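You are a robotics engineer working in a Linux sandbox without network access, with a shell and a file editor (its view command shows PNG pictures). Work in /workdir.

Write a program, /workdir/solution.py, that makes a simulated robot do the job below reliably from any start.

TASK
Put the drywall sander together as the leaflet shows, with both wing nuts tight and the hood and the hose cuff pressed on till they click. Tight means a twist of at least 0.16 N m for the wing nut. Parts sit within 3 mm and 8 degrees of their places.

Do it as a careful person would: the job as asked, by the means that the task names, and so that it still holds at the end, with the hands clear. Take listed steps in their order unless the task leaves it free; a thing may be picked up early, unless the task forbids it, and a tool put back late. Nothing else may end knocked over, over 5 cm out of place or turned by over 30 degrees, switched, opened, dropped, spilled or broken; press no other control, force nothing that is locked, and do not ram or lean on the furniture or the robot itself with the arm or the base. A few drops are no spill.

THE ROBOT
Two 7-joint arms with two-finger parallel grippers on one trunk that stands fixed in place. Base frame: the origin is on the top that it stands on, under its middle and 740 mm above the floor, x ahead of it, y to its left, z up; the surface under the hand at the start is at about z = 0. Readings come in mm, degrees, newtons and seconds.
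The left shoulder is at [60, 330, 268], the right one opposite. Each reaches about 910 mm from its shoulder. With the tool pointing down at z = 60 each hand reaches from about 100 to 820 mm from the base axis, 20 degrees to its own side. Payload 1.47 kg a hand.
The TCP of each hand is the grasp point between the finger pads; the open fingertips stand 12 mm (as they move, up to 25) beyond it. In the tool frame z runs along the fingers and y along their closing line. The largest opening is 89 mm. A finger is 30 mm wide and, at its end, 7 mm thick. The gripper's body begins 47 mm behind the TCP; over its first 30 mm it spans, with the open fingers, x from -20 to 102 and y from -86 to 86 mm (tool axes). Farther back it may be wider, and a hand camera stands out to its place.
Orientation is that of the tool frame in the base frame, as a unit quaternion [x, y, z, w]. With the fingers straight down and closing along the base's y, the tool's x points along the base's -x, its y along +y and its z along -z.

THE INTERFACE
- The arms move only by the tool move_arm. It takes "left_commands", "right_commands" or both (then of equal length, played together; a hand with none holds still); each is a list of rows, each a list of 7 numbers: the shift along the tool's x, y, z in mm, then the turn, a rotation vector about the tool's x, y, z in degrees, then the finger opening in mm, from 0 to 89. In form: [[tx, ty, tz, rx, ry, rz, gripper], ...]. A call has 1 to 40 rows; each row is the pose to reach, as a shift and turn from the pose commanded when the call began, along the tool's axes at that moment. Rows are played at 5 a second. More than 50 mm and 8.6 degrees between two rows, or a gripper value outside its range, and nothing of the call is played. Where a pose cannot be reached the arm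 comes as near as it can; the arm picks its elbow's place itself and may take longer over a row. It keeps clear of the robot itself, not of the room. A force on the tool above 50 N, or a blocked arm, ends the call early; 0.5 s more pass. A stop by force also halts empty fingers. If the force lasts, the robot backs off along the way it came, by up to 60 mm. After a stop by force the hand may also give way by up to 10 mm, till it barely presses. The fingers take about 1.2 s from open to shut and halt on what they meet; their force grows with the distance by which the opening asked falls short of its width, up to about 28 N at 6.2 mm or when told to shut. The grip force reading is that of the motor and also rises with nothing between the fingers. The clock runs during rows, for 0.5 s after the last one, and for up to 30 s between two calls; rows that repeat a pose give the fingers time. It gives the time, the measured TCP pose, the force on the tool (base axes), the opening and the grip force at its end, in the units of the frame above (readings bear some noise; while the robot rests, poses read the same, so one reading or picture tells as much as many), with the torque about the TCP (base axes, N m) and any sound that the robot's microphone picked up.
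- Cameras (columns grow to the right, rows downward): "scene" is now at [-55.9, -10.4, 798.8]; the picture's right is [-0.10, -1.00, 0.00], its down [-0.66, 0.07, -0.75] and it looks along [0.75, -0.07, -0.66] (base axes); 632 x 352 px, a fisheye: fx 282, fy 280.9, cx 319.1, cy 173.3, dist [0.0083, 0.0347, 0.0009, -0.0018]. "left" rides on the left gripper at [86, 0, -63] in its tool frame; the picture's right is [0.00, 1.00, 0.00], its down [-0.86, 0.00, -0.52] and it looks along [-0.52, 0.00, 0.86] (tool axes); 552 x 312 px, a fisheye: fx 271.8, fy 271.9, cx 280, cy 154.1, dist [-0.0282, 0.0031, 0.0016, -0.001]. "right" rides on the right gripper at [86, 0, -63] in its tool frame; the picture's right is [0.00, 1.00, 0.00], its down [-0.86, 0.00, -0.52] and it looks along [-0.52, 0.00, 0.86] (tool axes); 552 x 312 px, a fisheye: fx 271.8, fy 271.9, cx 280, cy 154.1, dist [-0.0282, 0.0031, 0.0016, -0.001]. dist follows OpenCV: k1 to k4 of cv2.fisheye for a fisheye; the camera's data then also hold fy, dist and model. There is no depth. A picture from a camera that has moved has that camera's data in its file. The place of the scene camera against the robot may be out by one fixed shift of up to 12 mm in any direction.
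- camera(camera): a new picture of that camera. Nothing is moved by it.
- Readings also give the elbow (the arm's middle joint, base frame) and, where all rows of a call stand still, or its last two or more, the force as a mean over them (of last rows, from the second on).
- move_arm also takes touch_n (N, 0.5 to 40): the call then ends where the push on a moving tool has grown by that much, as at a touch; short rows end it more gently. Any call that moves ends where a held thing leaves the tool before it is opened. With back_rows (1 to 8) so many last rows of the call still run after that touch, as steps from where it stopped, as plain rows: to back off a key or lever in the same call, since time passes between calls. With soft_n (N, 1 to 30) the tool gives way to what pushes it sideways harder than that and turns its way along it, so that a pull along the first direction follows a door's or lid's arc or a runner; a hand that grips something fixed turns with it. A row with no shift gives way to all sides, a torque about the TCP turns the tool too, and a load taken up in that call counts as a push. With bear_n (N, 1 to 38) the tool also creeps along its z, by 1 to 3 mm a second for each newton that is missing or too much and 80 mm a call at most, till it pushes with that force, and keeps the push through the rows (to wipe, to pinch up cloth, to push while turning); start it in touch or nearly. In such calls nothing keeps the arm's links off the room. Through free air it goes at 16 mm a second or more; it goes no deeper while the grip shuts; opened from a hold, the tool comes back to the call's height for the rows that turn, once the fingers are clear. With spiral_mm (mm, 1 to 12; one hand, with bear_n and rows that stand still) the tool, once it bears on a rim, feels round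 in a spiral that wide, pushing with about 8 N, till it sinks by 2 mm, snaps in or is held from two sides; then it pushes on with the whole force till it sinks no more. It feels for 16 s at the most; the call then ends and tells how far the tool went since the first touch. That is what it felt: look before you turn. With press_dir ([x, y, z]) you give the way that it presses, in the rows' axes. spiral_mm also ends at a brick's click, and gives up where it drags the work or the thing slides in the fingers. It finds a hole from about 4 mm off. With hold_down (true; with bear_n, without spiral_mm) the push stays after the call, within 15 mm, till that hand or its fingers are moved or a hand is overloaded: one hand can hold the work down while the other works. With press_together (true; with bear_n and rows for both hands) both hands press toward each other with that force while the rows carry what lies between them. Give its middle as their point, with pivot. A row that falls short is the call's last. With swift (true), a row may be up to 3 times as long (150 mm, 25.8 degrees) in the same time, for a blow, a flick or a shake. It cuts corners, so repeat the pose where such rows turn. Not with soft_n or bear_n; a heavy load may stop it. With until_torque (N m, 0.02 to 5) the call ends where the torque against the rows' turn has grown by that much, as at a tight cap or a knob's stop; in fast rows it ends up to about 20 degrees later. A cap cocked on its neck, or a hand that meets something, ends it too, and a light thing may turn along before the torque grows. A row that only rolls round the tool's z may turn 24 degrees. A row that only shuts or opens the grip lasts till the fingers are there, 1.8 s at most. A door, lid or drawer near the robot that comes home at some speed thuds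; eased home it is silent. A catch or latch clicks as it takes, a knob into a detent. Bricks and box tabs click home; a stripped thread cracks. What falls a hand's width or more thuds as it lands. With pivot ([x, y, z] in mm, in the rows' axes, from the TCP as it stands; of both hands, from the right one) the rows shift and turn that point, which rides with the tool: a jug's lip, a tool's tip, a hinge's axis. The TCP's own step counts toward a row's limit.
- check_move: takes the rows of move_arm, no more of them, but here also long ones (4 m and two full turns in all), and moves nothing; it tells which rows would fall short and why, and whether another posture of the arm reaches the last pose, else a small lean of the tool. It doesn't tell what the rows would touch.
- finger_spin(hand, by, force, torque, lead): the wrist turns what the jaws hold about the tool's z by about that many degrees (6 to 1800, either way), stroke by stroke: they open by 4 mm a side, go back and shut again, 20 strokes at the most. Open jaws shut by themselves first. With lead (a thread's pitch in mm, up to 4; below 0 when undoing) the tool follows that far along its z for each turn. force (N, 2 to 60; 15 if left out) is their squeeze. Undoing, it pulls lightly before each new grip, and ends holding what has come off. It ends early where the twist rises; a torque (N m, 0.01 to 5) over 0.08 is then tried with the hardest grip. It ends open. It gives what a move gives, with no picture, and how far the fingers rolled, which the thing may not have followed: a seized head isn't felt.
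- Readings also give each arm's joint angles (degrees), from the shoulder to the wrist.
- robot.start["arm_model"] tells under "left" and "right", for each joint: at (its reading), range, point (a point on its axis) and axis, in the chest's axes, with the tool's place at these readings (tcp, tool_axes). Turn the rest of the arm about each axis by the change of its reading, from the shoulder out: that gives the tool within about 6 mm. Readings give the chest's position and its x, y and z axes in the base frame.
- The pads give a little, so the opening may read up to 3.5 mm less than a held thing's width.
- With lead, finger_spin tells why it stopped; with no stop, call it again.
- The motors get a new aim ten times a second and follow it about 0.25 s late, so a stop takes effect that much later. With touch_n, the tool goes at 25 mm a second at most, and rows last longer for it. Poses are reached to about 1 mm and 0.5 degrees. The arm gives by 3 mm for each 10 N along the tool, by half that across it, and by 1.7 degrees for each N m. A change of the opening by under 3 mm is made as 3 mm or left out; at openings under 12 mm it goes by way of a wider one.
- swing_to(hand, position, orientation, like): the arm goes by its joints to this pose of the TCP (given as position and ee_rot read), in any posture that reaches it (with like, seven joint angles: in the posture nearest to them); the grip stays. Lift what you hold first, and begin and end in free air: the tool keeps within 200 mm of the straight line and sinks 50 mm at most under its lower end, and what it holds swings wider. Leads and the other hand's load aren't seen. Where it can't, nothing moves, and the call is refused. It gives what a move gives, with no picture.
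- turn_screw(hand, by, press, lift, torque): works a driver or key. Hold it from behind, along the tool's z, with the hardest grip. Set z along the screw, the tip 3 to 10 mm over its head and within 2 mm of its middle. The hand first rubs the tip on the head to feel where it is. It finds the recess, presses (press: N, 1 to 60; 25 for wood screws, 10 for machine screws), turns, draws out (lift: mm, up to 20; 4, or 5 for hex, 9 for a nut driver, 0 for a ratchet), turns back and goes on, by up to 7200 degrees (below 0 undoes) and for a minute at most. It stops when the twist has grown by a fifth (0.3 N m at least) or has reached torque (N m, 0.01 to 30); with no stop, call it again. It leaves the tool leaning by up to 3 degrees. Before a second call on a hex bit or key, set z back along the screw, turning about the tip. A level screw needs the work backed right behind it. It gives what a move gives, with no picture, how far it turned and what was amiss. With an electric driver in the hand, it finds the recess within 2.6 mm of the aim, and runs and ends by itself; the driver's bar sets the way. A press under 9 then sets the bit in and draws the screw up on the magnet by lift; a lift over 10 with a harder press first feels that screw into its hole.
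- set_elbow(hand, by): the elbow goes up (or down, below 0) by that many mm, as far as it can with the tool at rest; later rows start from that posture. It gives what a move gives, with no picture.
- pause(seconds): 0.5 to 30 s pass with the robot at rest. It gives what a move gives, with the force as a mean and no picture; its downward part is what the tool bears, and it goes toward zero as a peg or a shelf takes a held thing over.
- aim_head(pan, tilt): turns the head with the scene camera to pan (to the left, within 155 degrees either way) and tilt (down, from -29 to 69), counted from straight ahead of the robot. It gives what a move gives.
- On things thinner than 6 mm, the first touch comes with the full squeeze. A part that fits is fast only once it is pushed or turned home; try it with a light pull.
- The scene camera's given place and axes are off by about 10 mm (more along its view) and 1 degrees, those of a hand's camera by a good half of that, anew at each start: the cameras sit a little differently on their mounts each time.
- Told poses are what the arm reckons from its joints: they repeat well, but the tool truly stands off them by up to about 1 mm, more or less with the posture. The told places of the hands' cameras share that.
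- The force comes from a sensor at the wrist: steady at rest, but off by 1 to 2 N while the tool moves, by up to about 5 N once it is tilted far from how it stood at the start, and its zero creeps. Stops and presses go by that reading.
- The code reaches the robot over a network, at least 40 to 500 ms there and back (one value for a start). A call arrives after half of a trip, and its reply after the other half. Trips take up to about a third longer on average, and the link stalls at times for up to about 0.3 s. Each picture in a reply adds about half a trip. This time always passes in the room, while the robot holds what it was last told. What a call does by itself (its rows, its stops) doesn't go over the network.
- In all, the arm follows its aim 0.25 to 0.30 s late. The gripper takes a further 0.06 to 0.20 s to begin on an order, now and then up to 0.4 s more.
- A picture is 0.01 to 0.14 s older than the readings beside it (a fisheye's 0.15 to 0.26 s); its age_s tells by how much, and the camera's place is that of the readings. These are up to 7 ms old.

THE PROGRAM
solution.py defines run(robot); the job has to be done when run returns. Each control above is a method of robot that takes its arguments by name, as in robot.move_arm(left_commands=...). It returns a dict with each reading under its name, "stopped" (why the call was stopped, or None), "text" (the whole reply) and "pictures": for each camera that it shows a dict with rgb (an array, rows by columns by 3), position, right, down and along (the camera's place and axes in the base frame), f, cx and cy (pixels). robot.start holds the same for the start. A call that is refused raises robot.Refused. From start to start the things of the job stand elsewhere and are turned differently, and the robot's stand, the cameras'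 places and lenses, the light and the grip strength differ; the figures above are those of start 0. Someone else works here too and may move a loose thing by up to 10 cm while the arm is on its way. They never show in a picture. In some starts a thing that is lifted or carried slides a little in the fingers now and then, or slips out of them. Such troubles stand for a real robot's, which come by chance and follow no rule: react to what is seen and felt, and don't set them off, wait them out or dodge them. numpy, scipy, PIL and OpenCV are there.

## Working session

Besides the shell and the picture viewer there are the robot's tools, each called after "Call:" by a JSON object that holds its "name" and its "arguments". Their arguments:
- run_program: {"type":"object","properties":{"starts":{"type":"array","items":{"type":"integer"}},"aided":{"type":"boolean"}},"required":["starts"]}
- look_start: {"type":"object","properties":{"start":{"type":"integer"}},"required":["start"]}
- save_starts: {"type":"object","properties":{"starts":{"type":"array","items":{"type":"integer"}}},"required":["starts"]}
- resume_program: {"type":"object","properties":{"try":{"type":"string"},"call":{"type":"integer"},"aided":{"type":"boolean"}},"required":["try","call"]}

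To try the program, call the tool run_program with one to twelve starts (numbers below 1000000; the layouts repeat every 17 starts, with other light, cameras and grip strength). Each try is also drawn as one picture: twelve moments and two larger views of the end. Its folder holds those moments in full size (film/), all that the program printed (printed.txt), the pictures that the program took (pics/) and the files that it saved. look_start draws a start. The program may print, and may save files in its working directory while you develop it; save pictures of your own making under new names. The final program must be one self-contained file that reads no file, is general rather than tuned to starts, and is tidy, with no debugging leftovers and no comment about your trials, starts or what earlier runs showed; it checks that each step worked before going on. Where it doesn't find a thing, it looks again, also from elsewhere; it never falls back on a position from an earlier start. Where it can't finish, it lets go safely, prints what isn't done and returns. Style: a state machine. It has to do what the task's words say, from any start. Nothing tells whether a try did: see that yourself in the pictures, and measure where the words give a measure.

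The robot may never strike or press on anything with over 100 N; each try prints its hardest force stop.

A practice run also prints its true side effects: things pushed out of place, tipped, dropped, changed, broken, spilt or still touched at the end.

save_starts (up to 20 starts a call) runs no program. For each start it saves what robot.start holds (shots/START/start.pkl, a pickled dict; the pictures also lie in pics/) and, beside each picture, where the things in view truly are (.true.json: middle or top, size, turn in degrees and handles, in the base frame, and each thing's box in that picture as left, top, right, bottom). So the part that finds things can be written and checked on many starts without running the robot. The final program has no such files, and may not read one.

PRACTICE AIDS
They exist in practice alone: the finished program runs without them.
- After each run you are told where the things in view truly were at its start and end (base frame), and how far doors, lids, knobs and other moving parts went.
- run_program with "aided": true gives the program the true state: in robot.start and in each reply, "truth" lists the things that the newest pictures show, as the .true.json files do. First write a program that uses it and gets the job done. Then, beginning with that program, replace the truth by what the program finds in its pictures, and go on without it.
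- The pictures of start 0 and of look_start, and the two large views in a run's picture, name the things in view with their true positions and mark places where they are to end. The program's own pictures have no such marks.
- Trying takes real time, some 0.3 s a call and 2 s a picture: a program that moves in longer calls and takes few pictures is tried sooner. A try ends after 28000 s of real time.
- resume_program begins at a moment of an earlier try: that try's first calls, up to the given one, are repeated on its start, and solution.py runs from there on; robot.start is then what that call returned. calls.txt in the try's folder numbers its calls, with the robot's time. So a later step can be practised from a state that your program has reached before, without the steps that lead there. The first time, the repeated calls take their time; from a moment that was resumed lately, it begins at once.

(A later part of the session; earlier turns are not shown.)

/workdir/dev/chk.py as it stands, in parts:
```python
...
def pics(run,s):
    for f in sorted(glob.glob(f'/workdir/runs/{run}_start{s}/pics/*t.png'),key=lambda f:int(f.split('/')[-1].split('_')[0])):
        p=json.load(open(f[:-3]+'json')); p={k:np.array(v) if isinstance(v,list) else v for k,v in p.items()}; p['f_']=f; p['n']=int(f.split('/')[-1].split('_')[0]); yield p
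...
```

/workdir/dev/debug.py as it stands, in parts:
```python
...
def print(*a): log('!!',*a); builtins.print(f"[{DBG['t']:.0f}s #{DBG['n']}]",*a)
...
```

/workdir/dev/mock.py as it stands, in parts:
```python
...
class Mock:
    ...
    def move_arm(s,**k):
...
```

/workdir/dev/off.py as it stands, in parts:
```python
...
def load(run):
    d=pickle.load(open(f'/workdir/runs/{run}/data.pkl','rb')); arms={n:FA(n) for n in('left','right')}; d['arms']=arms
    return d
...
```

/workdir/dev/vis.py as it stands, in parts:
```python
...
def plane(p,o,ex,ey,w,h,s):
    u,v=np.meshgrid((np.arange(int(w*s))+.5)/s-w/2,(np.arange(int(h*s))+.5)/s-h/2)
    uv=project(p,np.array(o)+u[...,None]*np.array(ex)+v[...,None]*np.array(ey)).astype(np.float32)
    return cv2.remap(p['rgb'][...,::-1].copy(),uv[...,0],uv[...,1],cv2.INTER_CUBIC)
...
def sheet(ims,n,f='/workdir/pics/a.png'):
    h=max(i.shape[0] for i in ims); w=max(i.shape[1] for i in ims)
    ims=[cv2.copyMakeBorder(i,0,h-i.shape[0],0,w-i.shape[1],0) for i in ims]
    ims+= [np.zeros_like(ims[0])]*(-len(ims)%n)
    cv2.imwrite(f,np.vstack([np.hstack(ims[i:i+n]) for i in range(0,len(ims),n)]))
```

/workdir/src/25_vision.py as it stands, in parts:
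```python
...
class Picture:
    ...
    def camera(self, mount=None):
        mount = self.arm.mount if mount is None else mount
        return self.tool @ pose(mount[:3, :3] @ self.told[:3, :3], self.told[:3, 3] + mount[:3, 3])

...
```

```bash
cd /workdir; ls dev; ls runs/051_start123; ls runs/051_start123/pics | grep png | tr '\n' ' ' | cut -c1-2500; echo; cat dev/raw.py; wc -l runs/051_start123/calls.txt; awk 'NR>=520 && NR<=700 {printf "%s:%s:%s ", $1,$2,substr($4,1,3)}' runs/051_start123/calls.txt
```

```text
a.py
b.py
build.py
cal0.py
cal_r.npy
chk.py
collect.py
debug.py
ds.py
e1.py
e46.py
e46b.py
e47.py
e47b.py
e48.py
e49.py
e50.py
e51.py
e52.py
e53.py
e54.py
e55.py
e56.py
e56b.py
e57.py
e58.py
e59.py
ed.py
hand.py
hard.py
hard2.py
hard3.py
k6.py
k7.py
k8.py
k9.py
keep.py
keep2.py
keep3.py
keep4.py
keep5.py
kin0.py
lib0.py
mock.py
ncw.py
nuts.py
off.py
pl.py
pp.py
r1.py
r2.py
raw.py
rolls.py
s0.py
s1.py
s2.py
s3.py
s4.py
s5.py
s6.py
show.py
solution_050.py
solution_051.py
t1.py
t10.py
t11.py
t12.py
t13.py
t14.py
t2.py
t20.py
t21.py
t22.py
t23.py
t24.py
t25.py
t26.py
t27.py
t28.py
t29.py
t3.py
t30.py
t31.py
t32.py
t33.py
t34.py
t35.py
t36.py
t37.py
t38.py
t39.py
t4.py
t40.py
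t41.py
t42.py
t43.py
t44.py
t5.py
t6.py
t7.py
t8.py
t9.py
top.py
top2.py
tr.py
v1.py
v2.py
v3.py
v4.py
vis.py
x1.py
x2.py
x3.py
x4.py
x5.py
x6.py
x7.py
x8.py
x9.py
x_keep.py
x_keep2.py
x_nut.py
xlib.py
y1.py
y2.py
calls.txt
film
film.png
pics
printed.txt
solution.py
000_left.png 000_right.png 000_scene.png 009_right.png 012_right.png 016_right.png 019_right.png 023_right.png 034_left.png 038_left.png 041_left.png 045_left.png 048_left.png 056_left.png 059_left.png 063_left.png 066_left.png 084_right.png 087_right.png 091_right.png 094_right.png 101_right.png 1048_right.png 1051_right.png 1054_right.png 1057_right.png 1060_right.png 106_right.png 1071_left.png 1074_left.png 1077_left.png 1080_left.png 1083_left.png 1091_left.png 1094_left.png 1100_left.png 1108_left.png 1113_left.png 111_right.png 1145_right.png 1148_right.png 1154_right.png 1157_right.png 1160_right.png 1163_right.png 1166_right.png 1169_right.png 1172_right.png 1185_left.png 1188_left.png 1191_left.png 1197_left.png 1200_left.png 1209_right.png 1212_right.png 1216_right.png 121_right.png 129_right.png 1400_left.png 1403_left.png 1407_left.png 1410_left.png 1427_right.png 1430_right.png 1434_right.png 1437_right.png 1440_right.png 1454_left.png 1457_left.png 1460_left.png 1463_left.png 1466_left.png 1469_left.png 1472_left.png 1477_left.png 1490_right.png 1493_right.png 1496_right.png 1499_right.png 149_right.png 1502_right.png 1517_left.png 1520_left.png 1523_left.png 1526_left.png 152_right.png 1530_left.png 1533_left.png 1536_left.png 1542_left.png 1550_left.png 1554_left.png 1586_right.png 1589_right.png 158_right.png 1595_right.png 1598_right.png 1601_right.png 1604_right.png 1608_right.png 1611_right.png 1614_right.png 162_right.png 1641_left.png 1644_left.png 1647_left.png 1650_left.png 1653_left.png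 1665_right.png 1668_right.png 166_right.png 1672_right.png 1855_left.png 1863_left.png 1877_left.png 1880_left.png 1894_right.png 1897_right.png 1900_right.png 1906_right.png 1912_right.png 1926_left.png 1929_left.png 1932_left.png 1935_left.png 1938_left.png 1944_left.png 1947_left.png 1952_left.png 1982_right.png 1985_right.png 1988_right.png 1991_right.png 1994_right.png 2006_left.png 2009_left.png 2013_left.png 2016_left.png 2019_left.png 2030_right.png 2033_right.png 2036_right.png 2039_right.png 203_left.png 2043_right.png 206_left.png 211_left.png 2225_left.png 2228_left.png 2232_left.png 2236_left.png 2256_right.png 2259_right.png 2262_right.png 2265_right.png 2268_right.png 226_left.png 2281_left.png 2284_left.png 2287_left.png 2290_left.png 2293_left.png 229_left.png 2300_left.png 2303_left.png 2308_left.png 2338_right.png 2341_right.png 2347_right.png 234_left.png 2350_right.png 2353_right.png 2356_right.png 2359_right.png 2362_right.png

from t27 import *
import chk,solution
ARMS={}
def rawpic(p,width=89.,mount=None):
    name=p['f_'].split('_')[-1][:-4]; a=ARMS.setdefault(name,FA(name))
    cam=pose(Rotation.from_matrix(np.array([p['right'],p['down'],p['along']]).T).as_matrix(),p['position'])
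    a.tool=cam@inverse(pose(Rotation.from_matrix(CAMERA_ON_TOOL[:3,:3]).as_matrix(),CAMERA_ON_TOOL[:3,3])); a.width=width
    P=Picture(dict(p,rgb=cv2.imread(p['f_'])[...,::-1].copy()),a); P.n=p['n']; return P
def rawpics(run,s,lo,hi): return [rawpic(p) for p in chk.pics(run,s) if lo<=p['n']<=hi]
def verbose():
    _l=solution.locate
    def loc(shape,near,*a,**k):
        r=_l(shape,near,*a,**k); print('    ',shape.name,near[:2],'%.2f'%r.match,r.place[:2,3]); return r
    solution.locate=loc
2837 runs/051_start123/calls.txt
520:959.1:mov 521:964.9:mov 522:966.2:mov 523:967.5:mov 524:968.9:mov 525:970.2:mov 526:971.5:mov 527:972.9:mov 528:974.0:mov 529:975.4:mov 530:977.3:mov 531:979.5:che 532:986.4:mov 533:987.8:swi 534:989.4:swi 535:991.0:swi 536:991.3:che 537:993.2:mov 538:994.5:swi 539:995.0:che 540:998.0:mov 541:998.2:cam 542:998.5:che 543:999.5:mov 544:1000.6:swi 545:1000.8:che 546:1003.3:mov 547:1003.5:cam 548:1007.5:mov 549:1007.7:che 550:1010.6:mov 551:1010.8:cam 552:1014.8:mov 553:1016.3:mov 554:1017.8:mov 555:1018.1:che 556:1022.9:mov 557:1026.9:mov 558:1028.0:mov 559:1029.4:mov 560:1030.7:mov 561:1032.7:mov 562:1032.9:che 563:1034.5:mov 564:1034.9:cam 565:1035.2:che 566:1037.8:mov 567:1038.0:cam 568:1038.6:che 569:1040.8:mov 570:1041.0:cam 571:1041.3:che 572:1043.9:mov 573:1044.0:cam 574:1046.0:mov 575:1046.3:che 576:1050.4:mov 577:1050.6:cam 578:1054.6:mov 579:1056.1:mov 580:1057.9:mov 581:1059.8:mov 582:1061.9:mov 583:1062.2:che 584:1064.0:mov 585:1065.3:swi 586:1066.7:swi 587:1068.1:swi 588:1069.4:swi 589:1069.6:che 590:1071.0:mov 591:1071.2:cam 592:1071.5:che 593:1073.1:mov 594:1073.3:cam 595:1074.0:che 596:1079.3:mov 597:1080.7:swi 598:1082.2:swi 599:1084.1:swi 600:1085.6:swi 601:1087.7:mov 602:1088.1:che 603:1093.8:mov 604:1097.9:mov 605:1098.1:cam 606:1098.5:che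 607:1101.0:mov 608:1101.2:cam 609:1101.8:che 610:1104.0:mov 611:1104.2:cam 612:1104.6:che 613:1107.1:mov 614:1107.3:cam 615:1109.5:mov 616:1109.7:che 617:1114.7:mov 618:1114.9:cam 619:1118.8:mov 620:1120.6:mov 621:1122.1:mov 622:1122.4:che 623:1124.7:mov 624:1125.8:mov 625:1129.7:mov 626:1130.7:mov 627:1132.0:mov 628:1134.3:mov 629:1136.3:mov 630:1137.4:mov 631:1139.4:mov 632:1140.1:che 633:1147.5:mov 634:1149.6:swi 635:1150.9:swi 636:1151.2:che 637:1154.5:mov 638:1154.7:cam 639:1155.2:che 640:1160.3:mov 641:1161.8:swi 642:1163.2:swi 643:1163.4:che 644:1167.7:mov 645:1167.9:cam 646:1168.8:che 647:1171.4:mov 648:1171.6:cam 649:1172.0:che 650:1174.5:mov 651:1174.7:cam 652:1176.4:mov 653:1176.6:che 654:1179.6:mov 655:1179.8:cam 656:1183.8:mov 657:1185.3:mov 658:1186.8:mov 659:1187.1:che 660:1191.2:mov 661:1192.3:mov 662:1196.8:mov 663:1197.8:mov 664:1199.1:mov 665:1200.7:mov 666:1202.0:mov 667:1203.4:mov 668:1204.8:mov 669:1206.1:mov 670:1207.4:mov 671:1209.1:mov 672:1210.4:mov 673:1211.8:mov 674:1213.7:mov 675:1215.0:mov 676:1216.4:mov 677:1218.4:mov 678:1219.8:mov 679:1221.1:mov 680:1222.9:mov 681:1224.2:mov 682:1226.5:mov 683:1228.0:mov 684:1229.0:che 685:1234.8:mov 686:1235.9:mov 687:1237.8:mov 688:1239.5:mov 689:1240.6:mov 690:1242.0:mov 691:1242.4:che 692:1247.8:mov 693:1249.2:swi 694:1250.5:swi 695:1251.9:swi 696:1253.8:mov 697:1254.2:che 698:1258.6:mov 699:1260.0:swi 700:1261.4:swi 
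```

```bash
cd /workdir; python3 - <<'E'
import cv2,glob,numpy as np,json
fs=sorted(glob.glob('runs/051_start123/pics/*.png'),key=lambda f:int(f.split('/')[-1].split('_')[0]))
fs=[f for f in fs if 636<=int(f.split('/')[-1].split('_')[0])<=790]
print([f.split('/')[-1] for f in fs])
ims=[]
for f in fs[:15]:
    im=cv2.imread(f); cv2.putText(im,f.split('/')[-1],(5,20),0,0.6,(0,0,255),2); ims.append(im)
while len(ims)%3: ims.append(ims[0]*0)
cv2.imwrite('pics/a.png',np.vstack([np.hstack(ims[i:i+3]) for i in range(0,len(ims),3)]))
E
cat > /tmp/probe.py <<'E'
def run(robot):
    print(robot.start['text'])
    r=robot.pause(seconds=1)
    print(r['text'])
E
cp /tmp/probe.py solution.py
```

```text
['648_left.png', '651_left.png', '662_right.png', '665_right.png', '668_right.png', '671_right.png', '675_right.png', '696_left.png', '703_left.png', '706_left.png', '709_left.png', '713_left.png', '763_right.png', '772_right.png', '775_right.png', '782_right.png', '789_right.png']
```

View /workdir/pics/a.png

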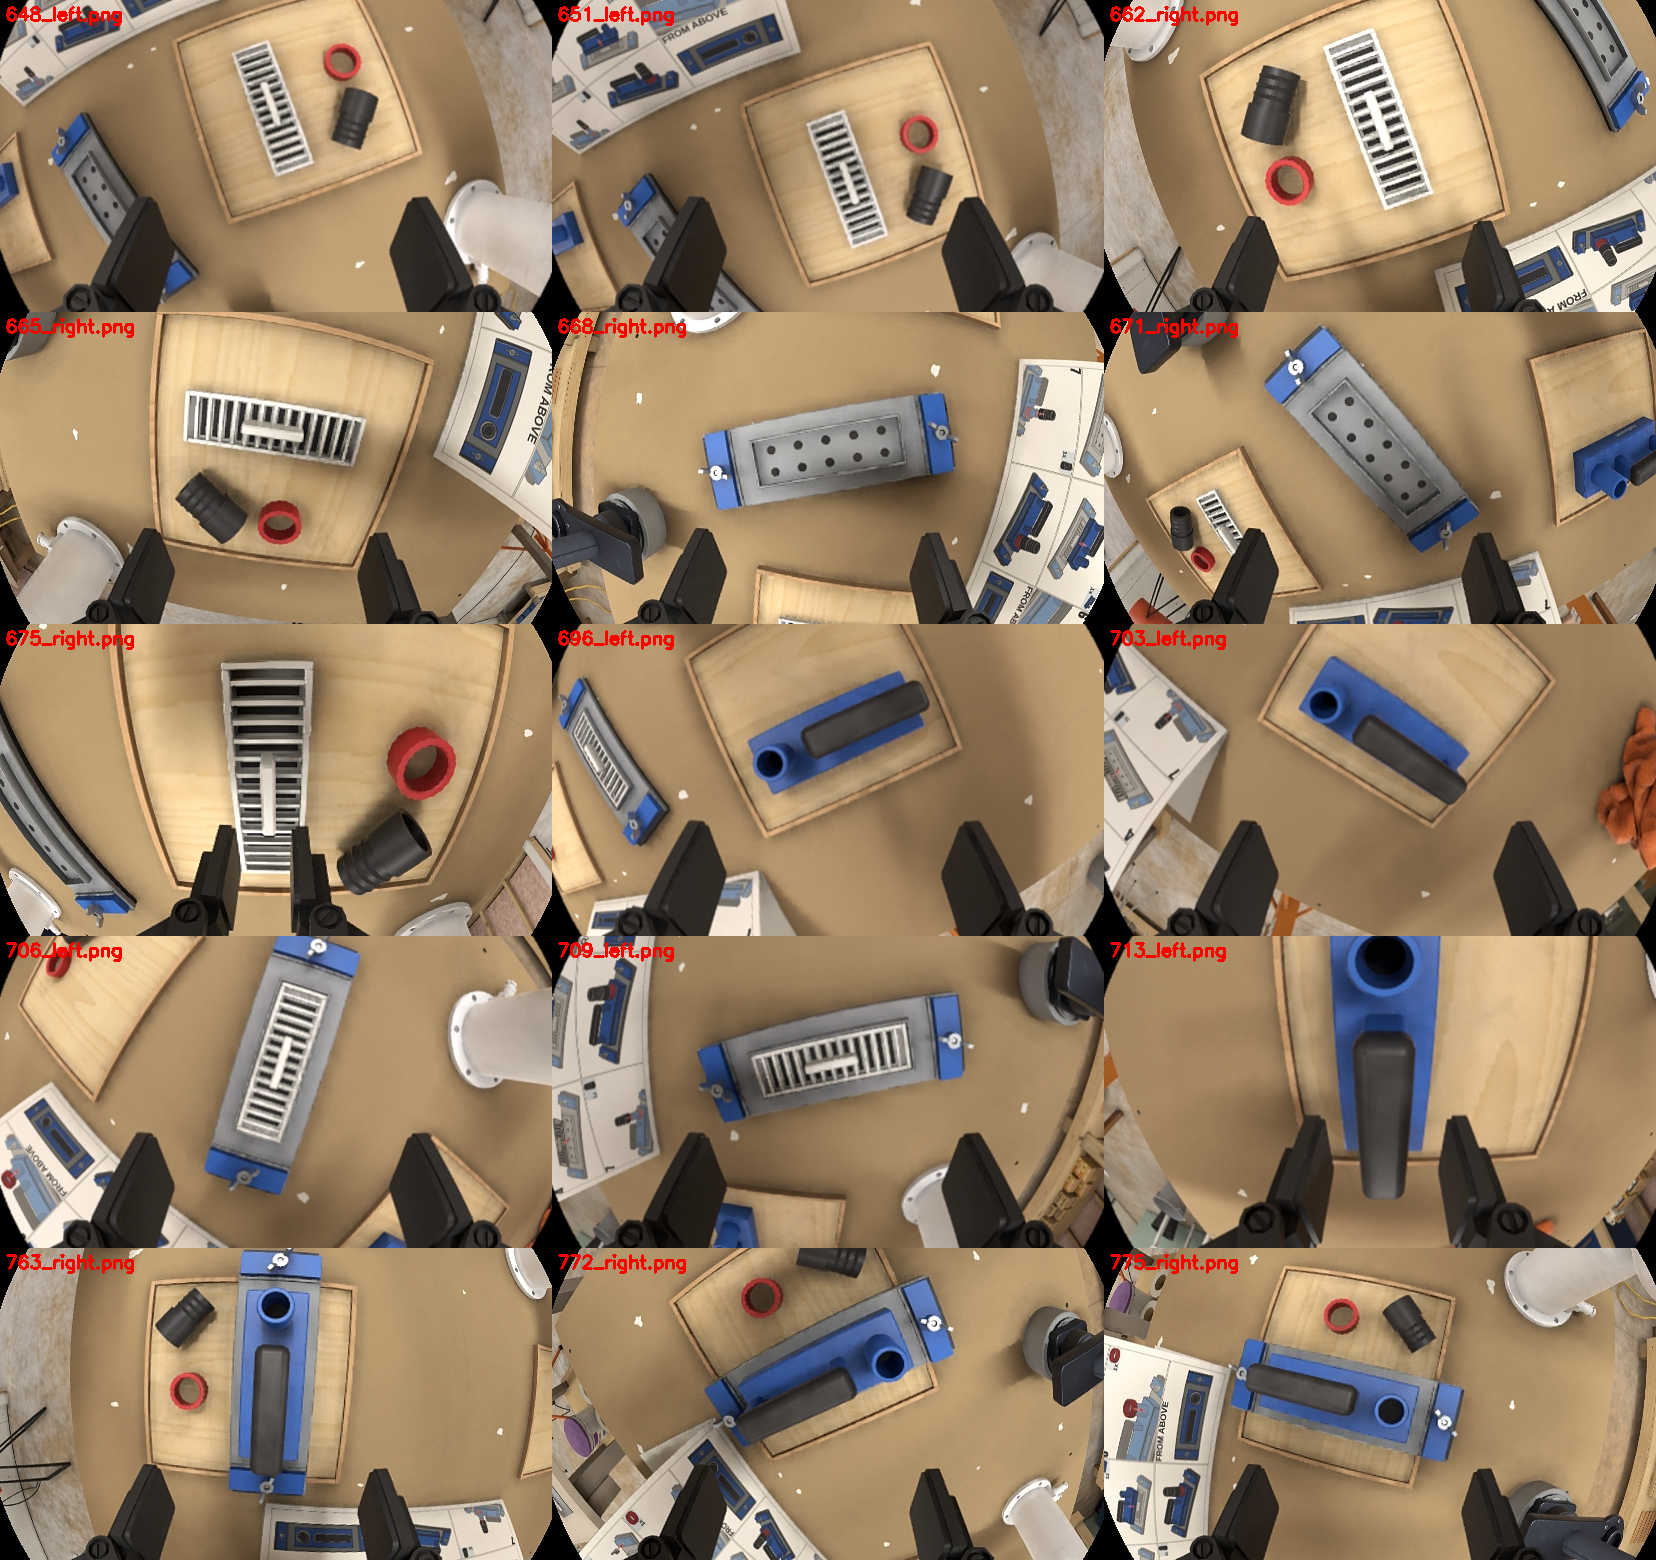

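Call:
{"name": "resume_program", "arguments": {"try": "051_start123", "call": 682, "aided": true}}

```text
start 123: the program ran to its end; ended at 1222 s after 1 calls; force stops 0; side effects: sdr hood is still touched; picture: runs/052_start123/film.png
truly, at the start (base frame, mm): sander plate middle [253.0, 145.0, 17.0], turned -160.0 degrees; clamp bar middle [315.0, -75.0, 11.0], turned -85.0 degrees; dust grid middle [258.0, 465.0, 17.0], turned -87.0 degrees; clamp bar middle [389.0, -80.0, 11.0], turned -180.0 degrees; suction ring middle [325.0, -197.0, 15.0], turned -131.0 degrees; wing nut middle [156.0, -150.0, 8.0], turned -52.0 degrees; sander hood middle [363.0, 471.0, 46.0], turned -87.0 degrees; wing nut middle [228.0, -94.0, 13.0], turned 27.0 degrees; hose cuff middle [257.0, -183.0, 26.0], turned 42.0 degrees; sander leaflet middle [571.0, 105.0, 133.0], turned -92.0 degrees; sander hood board middle [318.0, 468.0, 6.0], turned -87.0 degrees; sander parts board middle [310.0, -135.0, 6.0], turned -90.0 degrees; finishing trowel middle [820.0, -200.0, 174.0], turned -90.0 degrees
truly, at the end (base frame, mm): sander plate middle [251.0, 146.0, 17.0], turned -160.0 degrees; clamp bar middle [364.0, 187.0, 19.0], turned -160.0 degrees; dust grid middle [250.0, 147.0, 30.0], turned -159.0 degrees; clamp bar middle [137.0, 104.0, 19.0], turned -160.0 degrees; suction ring middle [325.0, -197.0, 15.0], turned -132.0 degrees; wing nut middle [138.0, 104.0, 35.0], turned -98.0 degrees; sander hood middle [249.0, 146.0, 59.0], turned 20.0 degrees; hose cuff middle [257.0, -183.0, 26.0], turned 42.0 degrees; sander parts board middle [310.0, -135.0, 6.0], turned -90.0 degrees; sander leaflet middle [571.0, 105.0, 133.0], turned -92.0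 degrees; sander hood board middle [318.0, 468.0, 6.0], turned -87.0 degrees
time_s: 1220.4
left_position: [243.7, 144.0, 100.5]
left_ee_rot: [0.985, 0.174, 0.002, -0.001]
left_contact_force: [-1.6, -2.7, 1.5]
left_ft_torque: [0.07, -0.13, -0.11]
left_grip_width: 27.9
left_grasp_force: 27.1
left_joint angles: [13.6, -36.1, 36.9, 166.7, 28.4, 47.1, 44.8]
left_elbow: [-82.0, 331.9, 529.0]
right_position: [138.3, -752.9, 304.0]
right_ee_rot: [-0.368, 0.93, 0.0, 0.001]
right_contact_force: [0.0, 0.8, 0.3]
right_ft_torque: [-0.1, 0.03, 0.0]
right_grip_width: 16.0
right_grasp_force: 0.1
right_joint angles: [-80.1, -9.5, 0.6, 114.6, 0.2, 74.9, 57.1]
right_elbow: [61.0, -333.0, 565.9]
left joints allow a turn about the tool's z of: [290.0, -160.0]
chest position: [0.1, 0.1, 268.1]
chest axes: [[1.0, 0.0, 0.0], [0.0, 1.0, 0.0], [0.0, 0.0, 1.0]]
head pan, tilt: [35.3, 59.1]
stopped in row 11 (left hand): the force on the tool changed by as much as was asked; the commanded pose now lies on the row's line, as far along as the tool got
time_s: 1222.0
left_position: [244.0, 144.7, 100.6]
left_ee_rot: [0.984, 0.176, 0.003, 0.001]
left_contact_force: [-1.2, -3.3, 0.4]
left_mean force: [-1.24, -2.97, 0.59]
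left_ft_torque: [-0.01, -0.1, -0.14]
left_grip_width: 27.9
left_grasp_force: 28.0
left_joint angles: [13.7, -36.3, 36.6, 166.9, 28.6, 47.1, 44.6]
left_elbow: [-83.2, 332.9, 529.1]
right_position: [138.3, -752.9, 304.0]
right_ee_rot: [-0.368, 0.93, 0.0, 0.001]
right_contact_force: [0.0, 0.6, 0.1]
right_mean force: [-0.02, 0.76, 0.26]
right_ft_torque: [-0.08, 0.03, 0.0]
right_grip_width: 16.0
right_grasp_force: 0.0
right_joint angles: [-80.1, -9.5, 0.6, 114.6, 0.2, 74.9, 57.1]
right_elbow: [61.0, -333.0, 565.9]
chest position: [0.1, 0.1, 268.1]
chest axes: [[1.0, 0.0, 0.0], [0.0, 1.0, 0.0], [0.0, 0.0, 1.0]]
head pan, tilt: [35.3, 59.1]
```

```bash
cd /workdir; cp dev/solution_051.py solution.py; python3 - <<'E'
import pickle,glob
n=0
for f in sorted(glob.glob('runs/04[5-9]*/data.pkl'))[-14:]:
    d=pickle.load(open(f,'rb'))
    seen=set()
    for p in d['pics']:
        if 'hood' in p['state'] or 'ring' in p['state']:
            g=[(t['name'],tuple(t['centre']),t['tilt']) for t in p['truth'] if t['name'] in('dust grid','sander plate') and 'centre' in t]
            if len(g)==2 and tuple(g) not in seen:
                seen.add(tuple(g)); print(f[5:17],p['state'],g)
E
cat dev/chk.py | head -50
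```

```text
047_start7/d MEASURE hood [('sander plate', (223.0, -105.0, 17.0), 0), ('dust grid', (224.0, -106.0, 25.0), 0)]
047_start7/d MEASURE suction ring [('sander plate', (224.0, -106.0, 17.0), 0), ('dust grid', (224.0, -106.0, 25.0), 0)]
048_start16/ MEASURE hood [('sander plate', (221.0, 121.0, 17.0), 0), ('dust grid', (221.0, 121.0, 25.0), 0)]
048_start17/ MEASURE hood [('sander plate', (399.0, 149.0, 17.0), 0), ('dust grid', (398.0, 149.0, 25.0), 0)]
048_start17/ MEASURE hood [('sander plate', (402.0, 146.0, 17.0), 0), ('dust grid', (402.0, 146.0, 25.0), 0)]
048_start17/ MEASURE suction ring [('sander plate', (402.0, 146.0, 17.0), 0), ('dust grid', (401.0, 147.0, 25.0), 0)]
048_start17/ MEASURE suction ring [('sander plate', (401.0, 144.0, 17.0), 0), ('dust grid', (401.0, 144.0, 25.0), 0)]
048_start26/ MEASURE hood [('sander plate', (259.0, 86.0, 17.0), 0), ('dust grid', (259.0, 85.0, 25.0), 0)]
048_start26/ MEASURE suction ring [('sander plate', (259.0, 85.0, 17.0), 0), ('dust grid', (258.0, 85.0, 25.0), 0)]
048_start29/ MEASURE hood [('sander plate', (297.0, 54.0, 17.0), 0), ('dust grid', (298.0, 54.0, 25.0), 0)]
048_start29/ MEASURE suction ring [('sander plate', (299.0, 54.0, 17.0), 0), ('dust grid', (300.0, 54.0, 25.0), 0)]
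048_start31/ MEASURE hood [('sander plate', (231.0, 104.0, 17.0), 0), ('dust grid', (231.0, 104.0, 25.0), 0)]
048_start41/ MEASURE hood [('sander plate', (222.0, -103.0, 17.0), 0), ('dust grid', (222.0, -104.0, 25.0), 0)]
048_start41/ MEASURE suction ring [('sander plate', (223.0, -104.0, 17.0), 0), ('dust grid', (222.0, -105.0, 25.0), 0)]
048_start49/ MEASURE hood [('sander plate', (258.0, 135.0, 17.0), 0), ('dust grid', (257.0, 135.0, 25.0), 0)]
048_start49/ MEASURE suction ring [('sander plate', (259.0, 134.0, 17.0), 0), ('dust grid', (258.0, 134.0, 25.0), 0)]
048_start8/d MEASURE hood [('sander plate', (229.0, 124.0, 17.0), 0), ('dust grid', (229.0, 123.0, 25.0), 0)]
048_start8/d MEASURE suction ring [('sander plate', (229.0, 125.0, 17.0), 0), ('dust grid', (229.0, 124.0, 25.0), 0)]
import sys,glob,json,numpy as np,cv2,vis
END={'050':{100:(259,118,-21),101:(218,120,69),102:(398,151,-71),103:(276,96,-131),104:(266,122,-171),105:(290,182,68),106:(251,146,-159),107:(378,169,-58),108:(257,-156,128),109:(220,-104,-88),110:(232,125,175),111:(253,82,-112)},'051':{112:(276,172,-141),113:(263,132,-106),114:(300,52,-25),115:(301,172,113),116:(237,101,-102),117:(259,120,-22),118:(216,126,66),119:(397,149,-69),120:(276,92,-132),121:(272,121,-170),122:(296,183,69),123:(296,75,0)}}
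def pics(run,s):
    for f in sorted(glob.glob(f'/workdir/runs/{run}_start{s}/pics/*t.png'),key=lambda f:int(f.split('/')[-1].split('_')[0])):
        p=json.load(open(f[:-3]+'json')); p={k:np.array(v) if isinstance(v,list) else v for k,v in p.items()}; p['f_']=f; p['n']=int(f.split('/')[-1].split('_')[0]); yield p
def views(run,s):
    x,y,yaw=END[run][s]; c=np.array([x,y,25.]); ex=np.array([np.cos(np.radians(yaw)),np.sin(np.radians(yaw)),0]); ey=np.cross(ex,(0,0,1)); out=[]
    for p in pics(run,s):
        d=c-p['position']
        if np.linalg.norm(d)<400 and d@p['along']/np.linalg.norm(d)>.96 and np.linalg.norm(d)>200:
            p['rgb']=cv2.imread(p['f_'])[...,::-1]; im=vis.plane(p,c,ex,ey,340,150,1.55)
            m=im[85:145,160:370].astype(float); p['hood']=np.mean(m[...,0]>1.5*m[...,2]+10)>.15
            cv2.putText(im,f"{s} #{p['n']}",(3,14),0,.5,(0,255,255),1); out.append((p,im))
    return out
if __name__=='__main__':
    ims=[]
    for s in map(int,sys.argv[2:]):
        v=views(sys.argv[1],s); bare=[im for p,im in v if not p['hood']]
        ims+=[bare[-2],v[-2][1],v[-1][1]]
    vis.sheet(ims,3)
```

View /workdir/runs/052_start123/film.png

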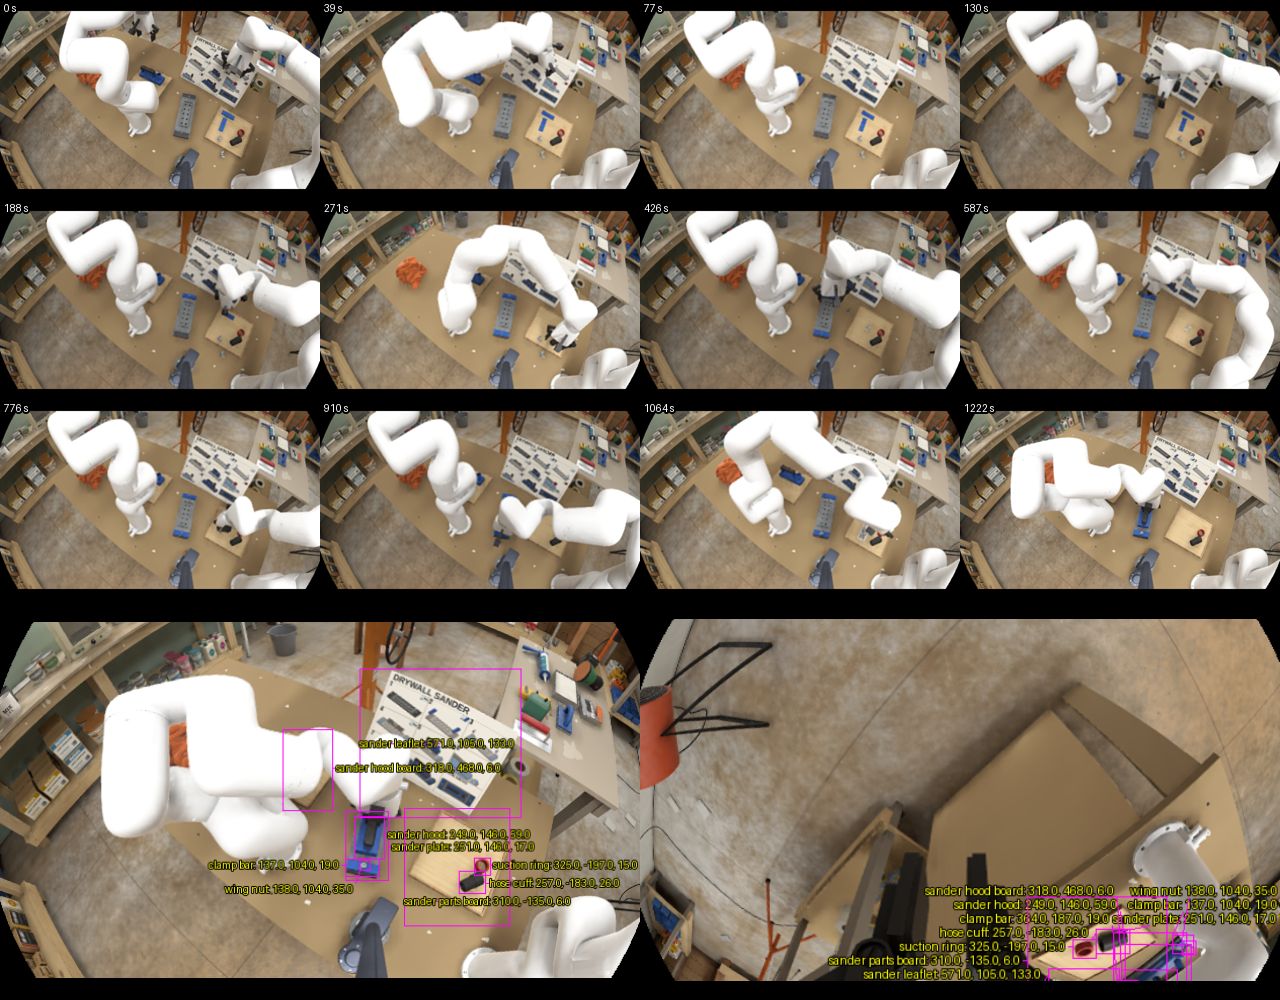

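```bash
cd /workdir/dev; python3 - <<'E'
import chk,vis,cv2,numpy as np
ims=[]
for p in chk.pics('051',123):
    if p['n'] in (668,671,696,706,709):
        p['rgb']=cv2.imread(p['f_'])[...,::-1]
        yaw=np.radians(-160); ex=np.array([np.cos(yaw),np.sin(yaw),0]); ey=np.cross(ex,(0,0,1))
        im=vis.plane(p,np.array([252,145,22.]),ex,ey,220,100,3.5); cv2.putText(im,str(p['n']),(3,14),0,.5,(0,255,255),1); ims.append(im)
vis.sheet(ims,2)
E
cat > /tmp/probe.py <<'E'
def show(r,tag):
    print(tag,r.get('left_position'),r.get('left_contact_force'),r.get('left_grip_width'),r.get('stopped'),[l for l in r['text'].splitlines() if l.startswith('heard')])
    for t in r.get('truth') or []:
        if t['name'] in('dust grid','sander hood','sander plate'): print('   ',{k:v for k,v in t.items() if k!='box'})
def run(robot):
    show(robot.camera(camera='scene'),'start')
    show(robot.move_arm(left_commands=[[0,0,-10,0,0,0,18]]*3),'up10')
    show(robot.camera(camera='scene'),'')
    show(robot.move_arm(left_commands=[[0,0,-20,0,0,0,18]]*3),'up30')
    show(robot.camera(camera='scene'),'')
    robot.camera(camera='left')
E
sed -n 1,40p /workdir/runs/052_start123/calls.txt | tail -3
```

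```text
38 44.0 s check_move
39 46.3 s move_arm
40 46.5 s camera
```

View /workdir/pics/a.png

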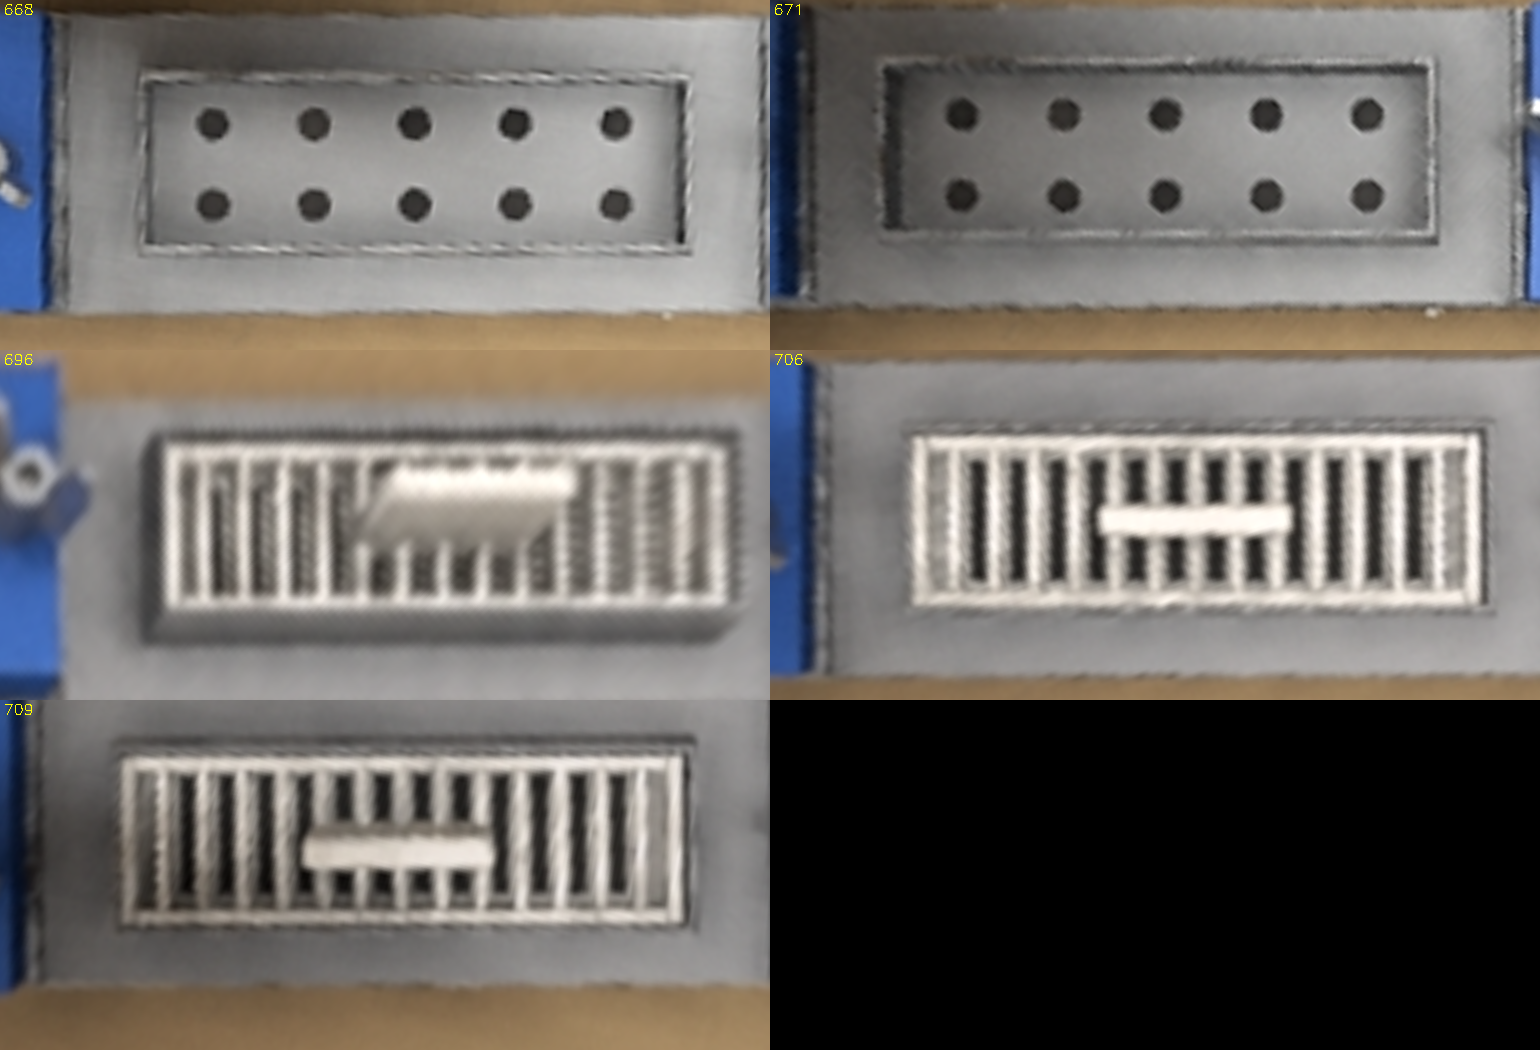

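```bash
cd /workdir; cmp solution.py dev/solution_051.py && echo "solution.py = 051"; cat /tmp/probe.py; cp /tmp/probe.py solution.py
```

```text
solution.py = 051
def show(r,tag):
    print(tag,r.get('left_position'),r.get('left_contact_force'),r.get('left_grip_width'),r.get('stopped'),[l for l in r['text'].splitlines() if l.startswith('heard')])
    for t in r.get('truth') or []:
        if t['name'] in('dust grid','sander hood','sander plate'): print('   ',{k:v for k,v in t.items() if k!='box'})
def run(robot):
    show(robot.camera(camera='scene'),'start')
    show(robot.move_arm(left_commands=[[0,0,-10,0,0,0,18]]*3),'up10')
    show(robot.camera(camera='scene'),'')
    show(robot.move_arm(left_commands=[[0,0,-20,0,0,0,18]]*3),'up30')
    show(robot.camera(camera='scene'),'')
    robot.camera(camera='left')
```

Call:
{"name": "resume_program", "arguments": {"try": "051_start123", "call": 682, "aided": true}}

```text
start 123: the program ran to its end; ended at 1224 s after 6 calls; force stops 0; side effects: sdr hood is still touched; picture: runs/053_start123/film.png
truly, at the start (base frame, mm): sander plate middle [253.0, 145.0, 17.0], turned -160.0 degrees; clamp bar middle [315.0, -75.0, 11.0], turned -85.0 degrees; dust grid middle [258.0, 465.0, 17.0], turned -87.0 degrees; clamp bar middle [389.0, -80.0, 11.0], turned -180.0 degrees; suction ring middle [325.0, -197.0, 15.0], turned -131.0 degrees; wing nut middle [156.0, -150.0, 8.0], turned -52.0 degrees; sander hood middle [363.0, 471.0, 46.0], turned -87.0 degrees; wing nut middle [228.0, -94.0, 13.0], turned 27.0 degrees; hose cuff middle [257.0, -183.0, 26.0], turned 42.0 degrees; sander leaflet middle [571.0, 105.0, 133.0], turned -92.0 degrees; sander hood board middle [318.0, 468.0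, 6.0], turned -87.0 degrees; sander parts board middle [310.0, -135.0, 6.0], turned -90.0 degrees; finishing trowel middle [820.0, -200.0, 174.0], turned -90.0 degrees
truly, at the end (base frame, mm): sander plate middle [250.0, 147.0, 17.0], turned -160.0 degrees; clamp bar middle [363.0, 189.0, 19.0], turned -160.0 degrees; dust grid middle [249.0, 149.0, 30.0], turned -159.0 degrees; clamp bar middle [136.0, 106.0, 19.0], turned -160.0 degrees; suction ring middle [325.0, -197.0, 15.0], turned -132.0 degrees; wing nut middle [137.0, 105.0, 35.0], turned -98.0 degrees; sander hood middle [249.0, 147.0, 88.0], turned 21.0 degrees; wing nut middle [339.0, 170.0, 22.0], turned -159.0 degrees; hose cuff middle [257.0, -183.0, 26.0], turned 42.0 degrees; sander parts board middle [310.0, -135.0, 6.0], turned -90.0 degrees; sander leaflet middle [571.0, 105.0, 133.0], turned -92.0 degrees; sander hood board middle [318.0, 468.0, 6.0], turned -87.0 degrees
start None None None None []
    {'name': 'sander plate', 'centre': [251.0, 145.0, 17.0], 'size': [280.0, 90.0, 34.0], 'yaw': -160.0, 'tilt': 0, 'foot_top_z': [0.0, 34.0]}
    {'name': 'sander hood', 'centre': [249.0, 146.0, 58.0], 'size': [170.0, 62.0, 80.0], 'yaw': 20.0, 'tilt': 3, 'foot_top_z': [15.0, 102.0]}
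up10 [243.8, 144.9, 110.1] [-0.5, -0.7, -0.7] 27.9 None []
    {'name': 'sander plate', 'centre': [250.0, 147.0, 17.0], 'size': [280.0, 90.0, 34.0], 'yaw': -160.0, 'tilt': 0, 'foot_top_z': [0.0, 34.0]}
    {'name': 'sander hood', 'centre': [249.0, 147.0, 68.0], 'size': [170.0, 62.0, 80.0], 'yaw': 21.0, 'tilt': 2, 'foot_top_z': [24.0, 112.0]}
 None None None None []
    {'name': 'sander plate', 'centre': [250.0, 147.0, 17.0], 'size': [280.0, 90.0, 34.0], 'yaw': -160.0, 'tilt': 0, 'foot_top_z': [0.0, 34.0]}
    {'name': 'sander hood', 'centre': [249.0, 147.0, 68.0], 'size': [170.0, 62.0, 80.0], 'yaw': 21.0, 'tilt': 2, 'foot_top_z': [24.0, 112.0]}
up30 [244.2, 145.1, 130.4] [-0.3, -1.3, -0.8] 27.9 None []
    {'name': 'sander plate', 'centre': [250.0, 147.0, 17.0], 'size': [280.0, 90.0, 34.0], 'yaw': -160.0, 'tilt': 0, 'foot_top_z': [0.0, 34.0]}
    {'name': 'sander hood', 'centre': [249.0, 147.0, 88.0], 'size': [170.0, 62.0, 80.0], 'yaw': 21.0, 'tilt': 2, 'foot_top_z': [45.0, 132.0]}
 None None None None []
    {'name': 'sander plate', 'centre': [250.0, 147.0, 17.0], 'size': [280.0, 90.0, 34.0], 'yaw': -160.0, 'tilt': 0, 'foot_top_z': [0.0, 34.0]}
    {'name': 'sander hood', 'centre': [249.0, 147.0, 88.0], 'size': [170.0, 62.0, 80.0], 'yaw': 21.0, 'tilt': 2, 'foot_top_z': [45.0, 132.0]}
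```

```bash
cd /workdir; cp dev/solution_051.py solution.py
```

```text
(no output)
```

```bash
cd /workdir; ls runs/053_start123/pics | tail -12; ls runs/052_start123/pics | wc -l; python3 - <<'E'
a=[l.split() for l in open('runs/051_start123/calls.txt')][:682]
b=[l.split() for l in open('runs/052_start123/calls.txt')][:682]
last=0
for x,y in zip(a,b):
    d=float(x[1])-float(y[1])
    if abs(d-last)>0.35: print(x,y,round(d,1))
    last=d
E
```

```text
742_scene.json
742_scene.png
744_scene.json
744_scene.png
746_scene.json
746_scene.png
747_left.json
747_left.png
0
['179', '291.0', 's', 'move_arm'] ['179', '291.2', 's', 'move_arm'] -0.2
['202', '331.2', 's', 'move_arm'] ['202', '332.0', 's', 'move_arm'] -0.8
['213', '351.9', 's', 'move_arm'] ['213', '352.0', 's', 'move_arm'] -0.1
['215', '355.6', 's', 'swing_to'] ['215', '354.8', 's', 'swing_to'] 0.8
['233', '386.1', 's', 'move_arm'] ['233', '384.7', 's', 'move_arm'] 1.4
['245', '406.0', 's', 'move_arm'] ['245', '405.0', 's', 'move_arm'] 1.0
['279', '452.6', 's', 'move_arm'] ['279', '452.0', 's', 'move_arm'] 0.6
['284', '461.0', 's', 'move_arm'] ['284', '461.2', 's', 'move_arm'] -0.2
['288', '470.3', 's', 'move_arm'] ['288', '470.9', 's', 'move_arm'] -0.6
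['308', '517.8', 's', 'move_arm'] ['308', '517.1', 's', 'move_arm'] 0.7
['316', '539.3', 's', 'move_arm'] ['316', '538.1', 's', 'move_arm'] 1.2
['342', '598.0', 's', 'move_arm'] ['342', '596.7', 's', 'move_arm'] 1.3
['359', '633.1', 's', 'move_arm'] ['359', '630.9', 's', 'move_arm'] 2.2
['362', '643.7', 's', 'move_arm'] ['362', '638.6', 's', 'move_arm'] 5.1
['363', '645.1', 's', 'swing_to'] ['363', '641.3', 's', 'swing_to'] 3.8
['397', '705.2', 's', 'move_arm'] ['397', '701.9', 's', 'move_arm'] 3.3
['473', '850.8', 's', 'move_arm'] ['473', '846.9', 's', 'move_arm'] 3.9
['480', '866.5', 's', 'move_arm'] ['480', '861.8', 's', 'move_arm'] 4.7
['483', '873.7', 's', 'move_arm'] ['483', '868.2', 's', 'move_arm'] 5.5
['530', '977.3', 's', 'move_arm'] ['530', '972.2', 's', 'move_arm'] 5.1
['533', '987.8', 's', 'swing_to'] ['533', '983.3', 's', 'swing_to'] 4.5
['603', '1093.8', 's', 'move_arm'] ['603', '1089.8', 's', 'move_arm'] 4.0
['628', '1134.3', 's', 'move_arm'] ['628', '1129.6', 's', 'move_arm'] 4.7
['629', '1136.3', 's', 'move_arm'] ['629', '1130.8', 's', 'move_arm'] 5.5
['633', '1147.5', 's', 'move_arm'] ['633', '1141.4', 's', 'move_arm'] 6.1
['634', '1149.6', 's', 'swing_to'] ['634', '1142.7', 's', 'swing_to'] 6.9
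['662', '1196.8', 's', 'move_arm'] ['662', '1189.9', 's', 'move_arm'] 6.9
['674', '1213.7', 's', 'move_arm'] ['674', '1206.5', 's', 'move_arm'] 7.2
['681', '1224.2', 's', 'move_arm'] ['681', '1217.5', 's', 'move_arm'] 6.7
['682', '1226.5', 's', 'move_arm'] ['682', '1220.4', 's', 'move_arm'] 6.1ls: cannot access 'runs/052_start123/pics': No such file or directory
```

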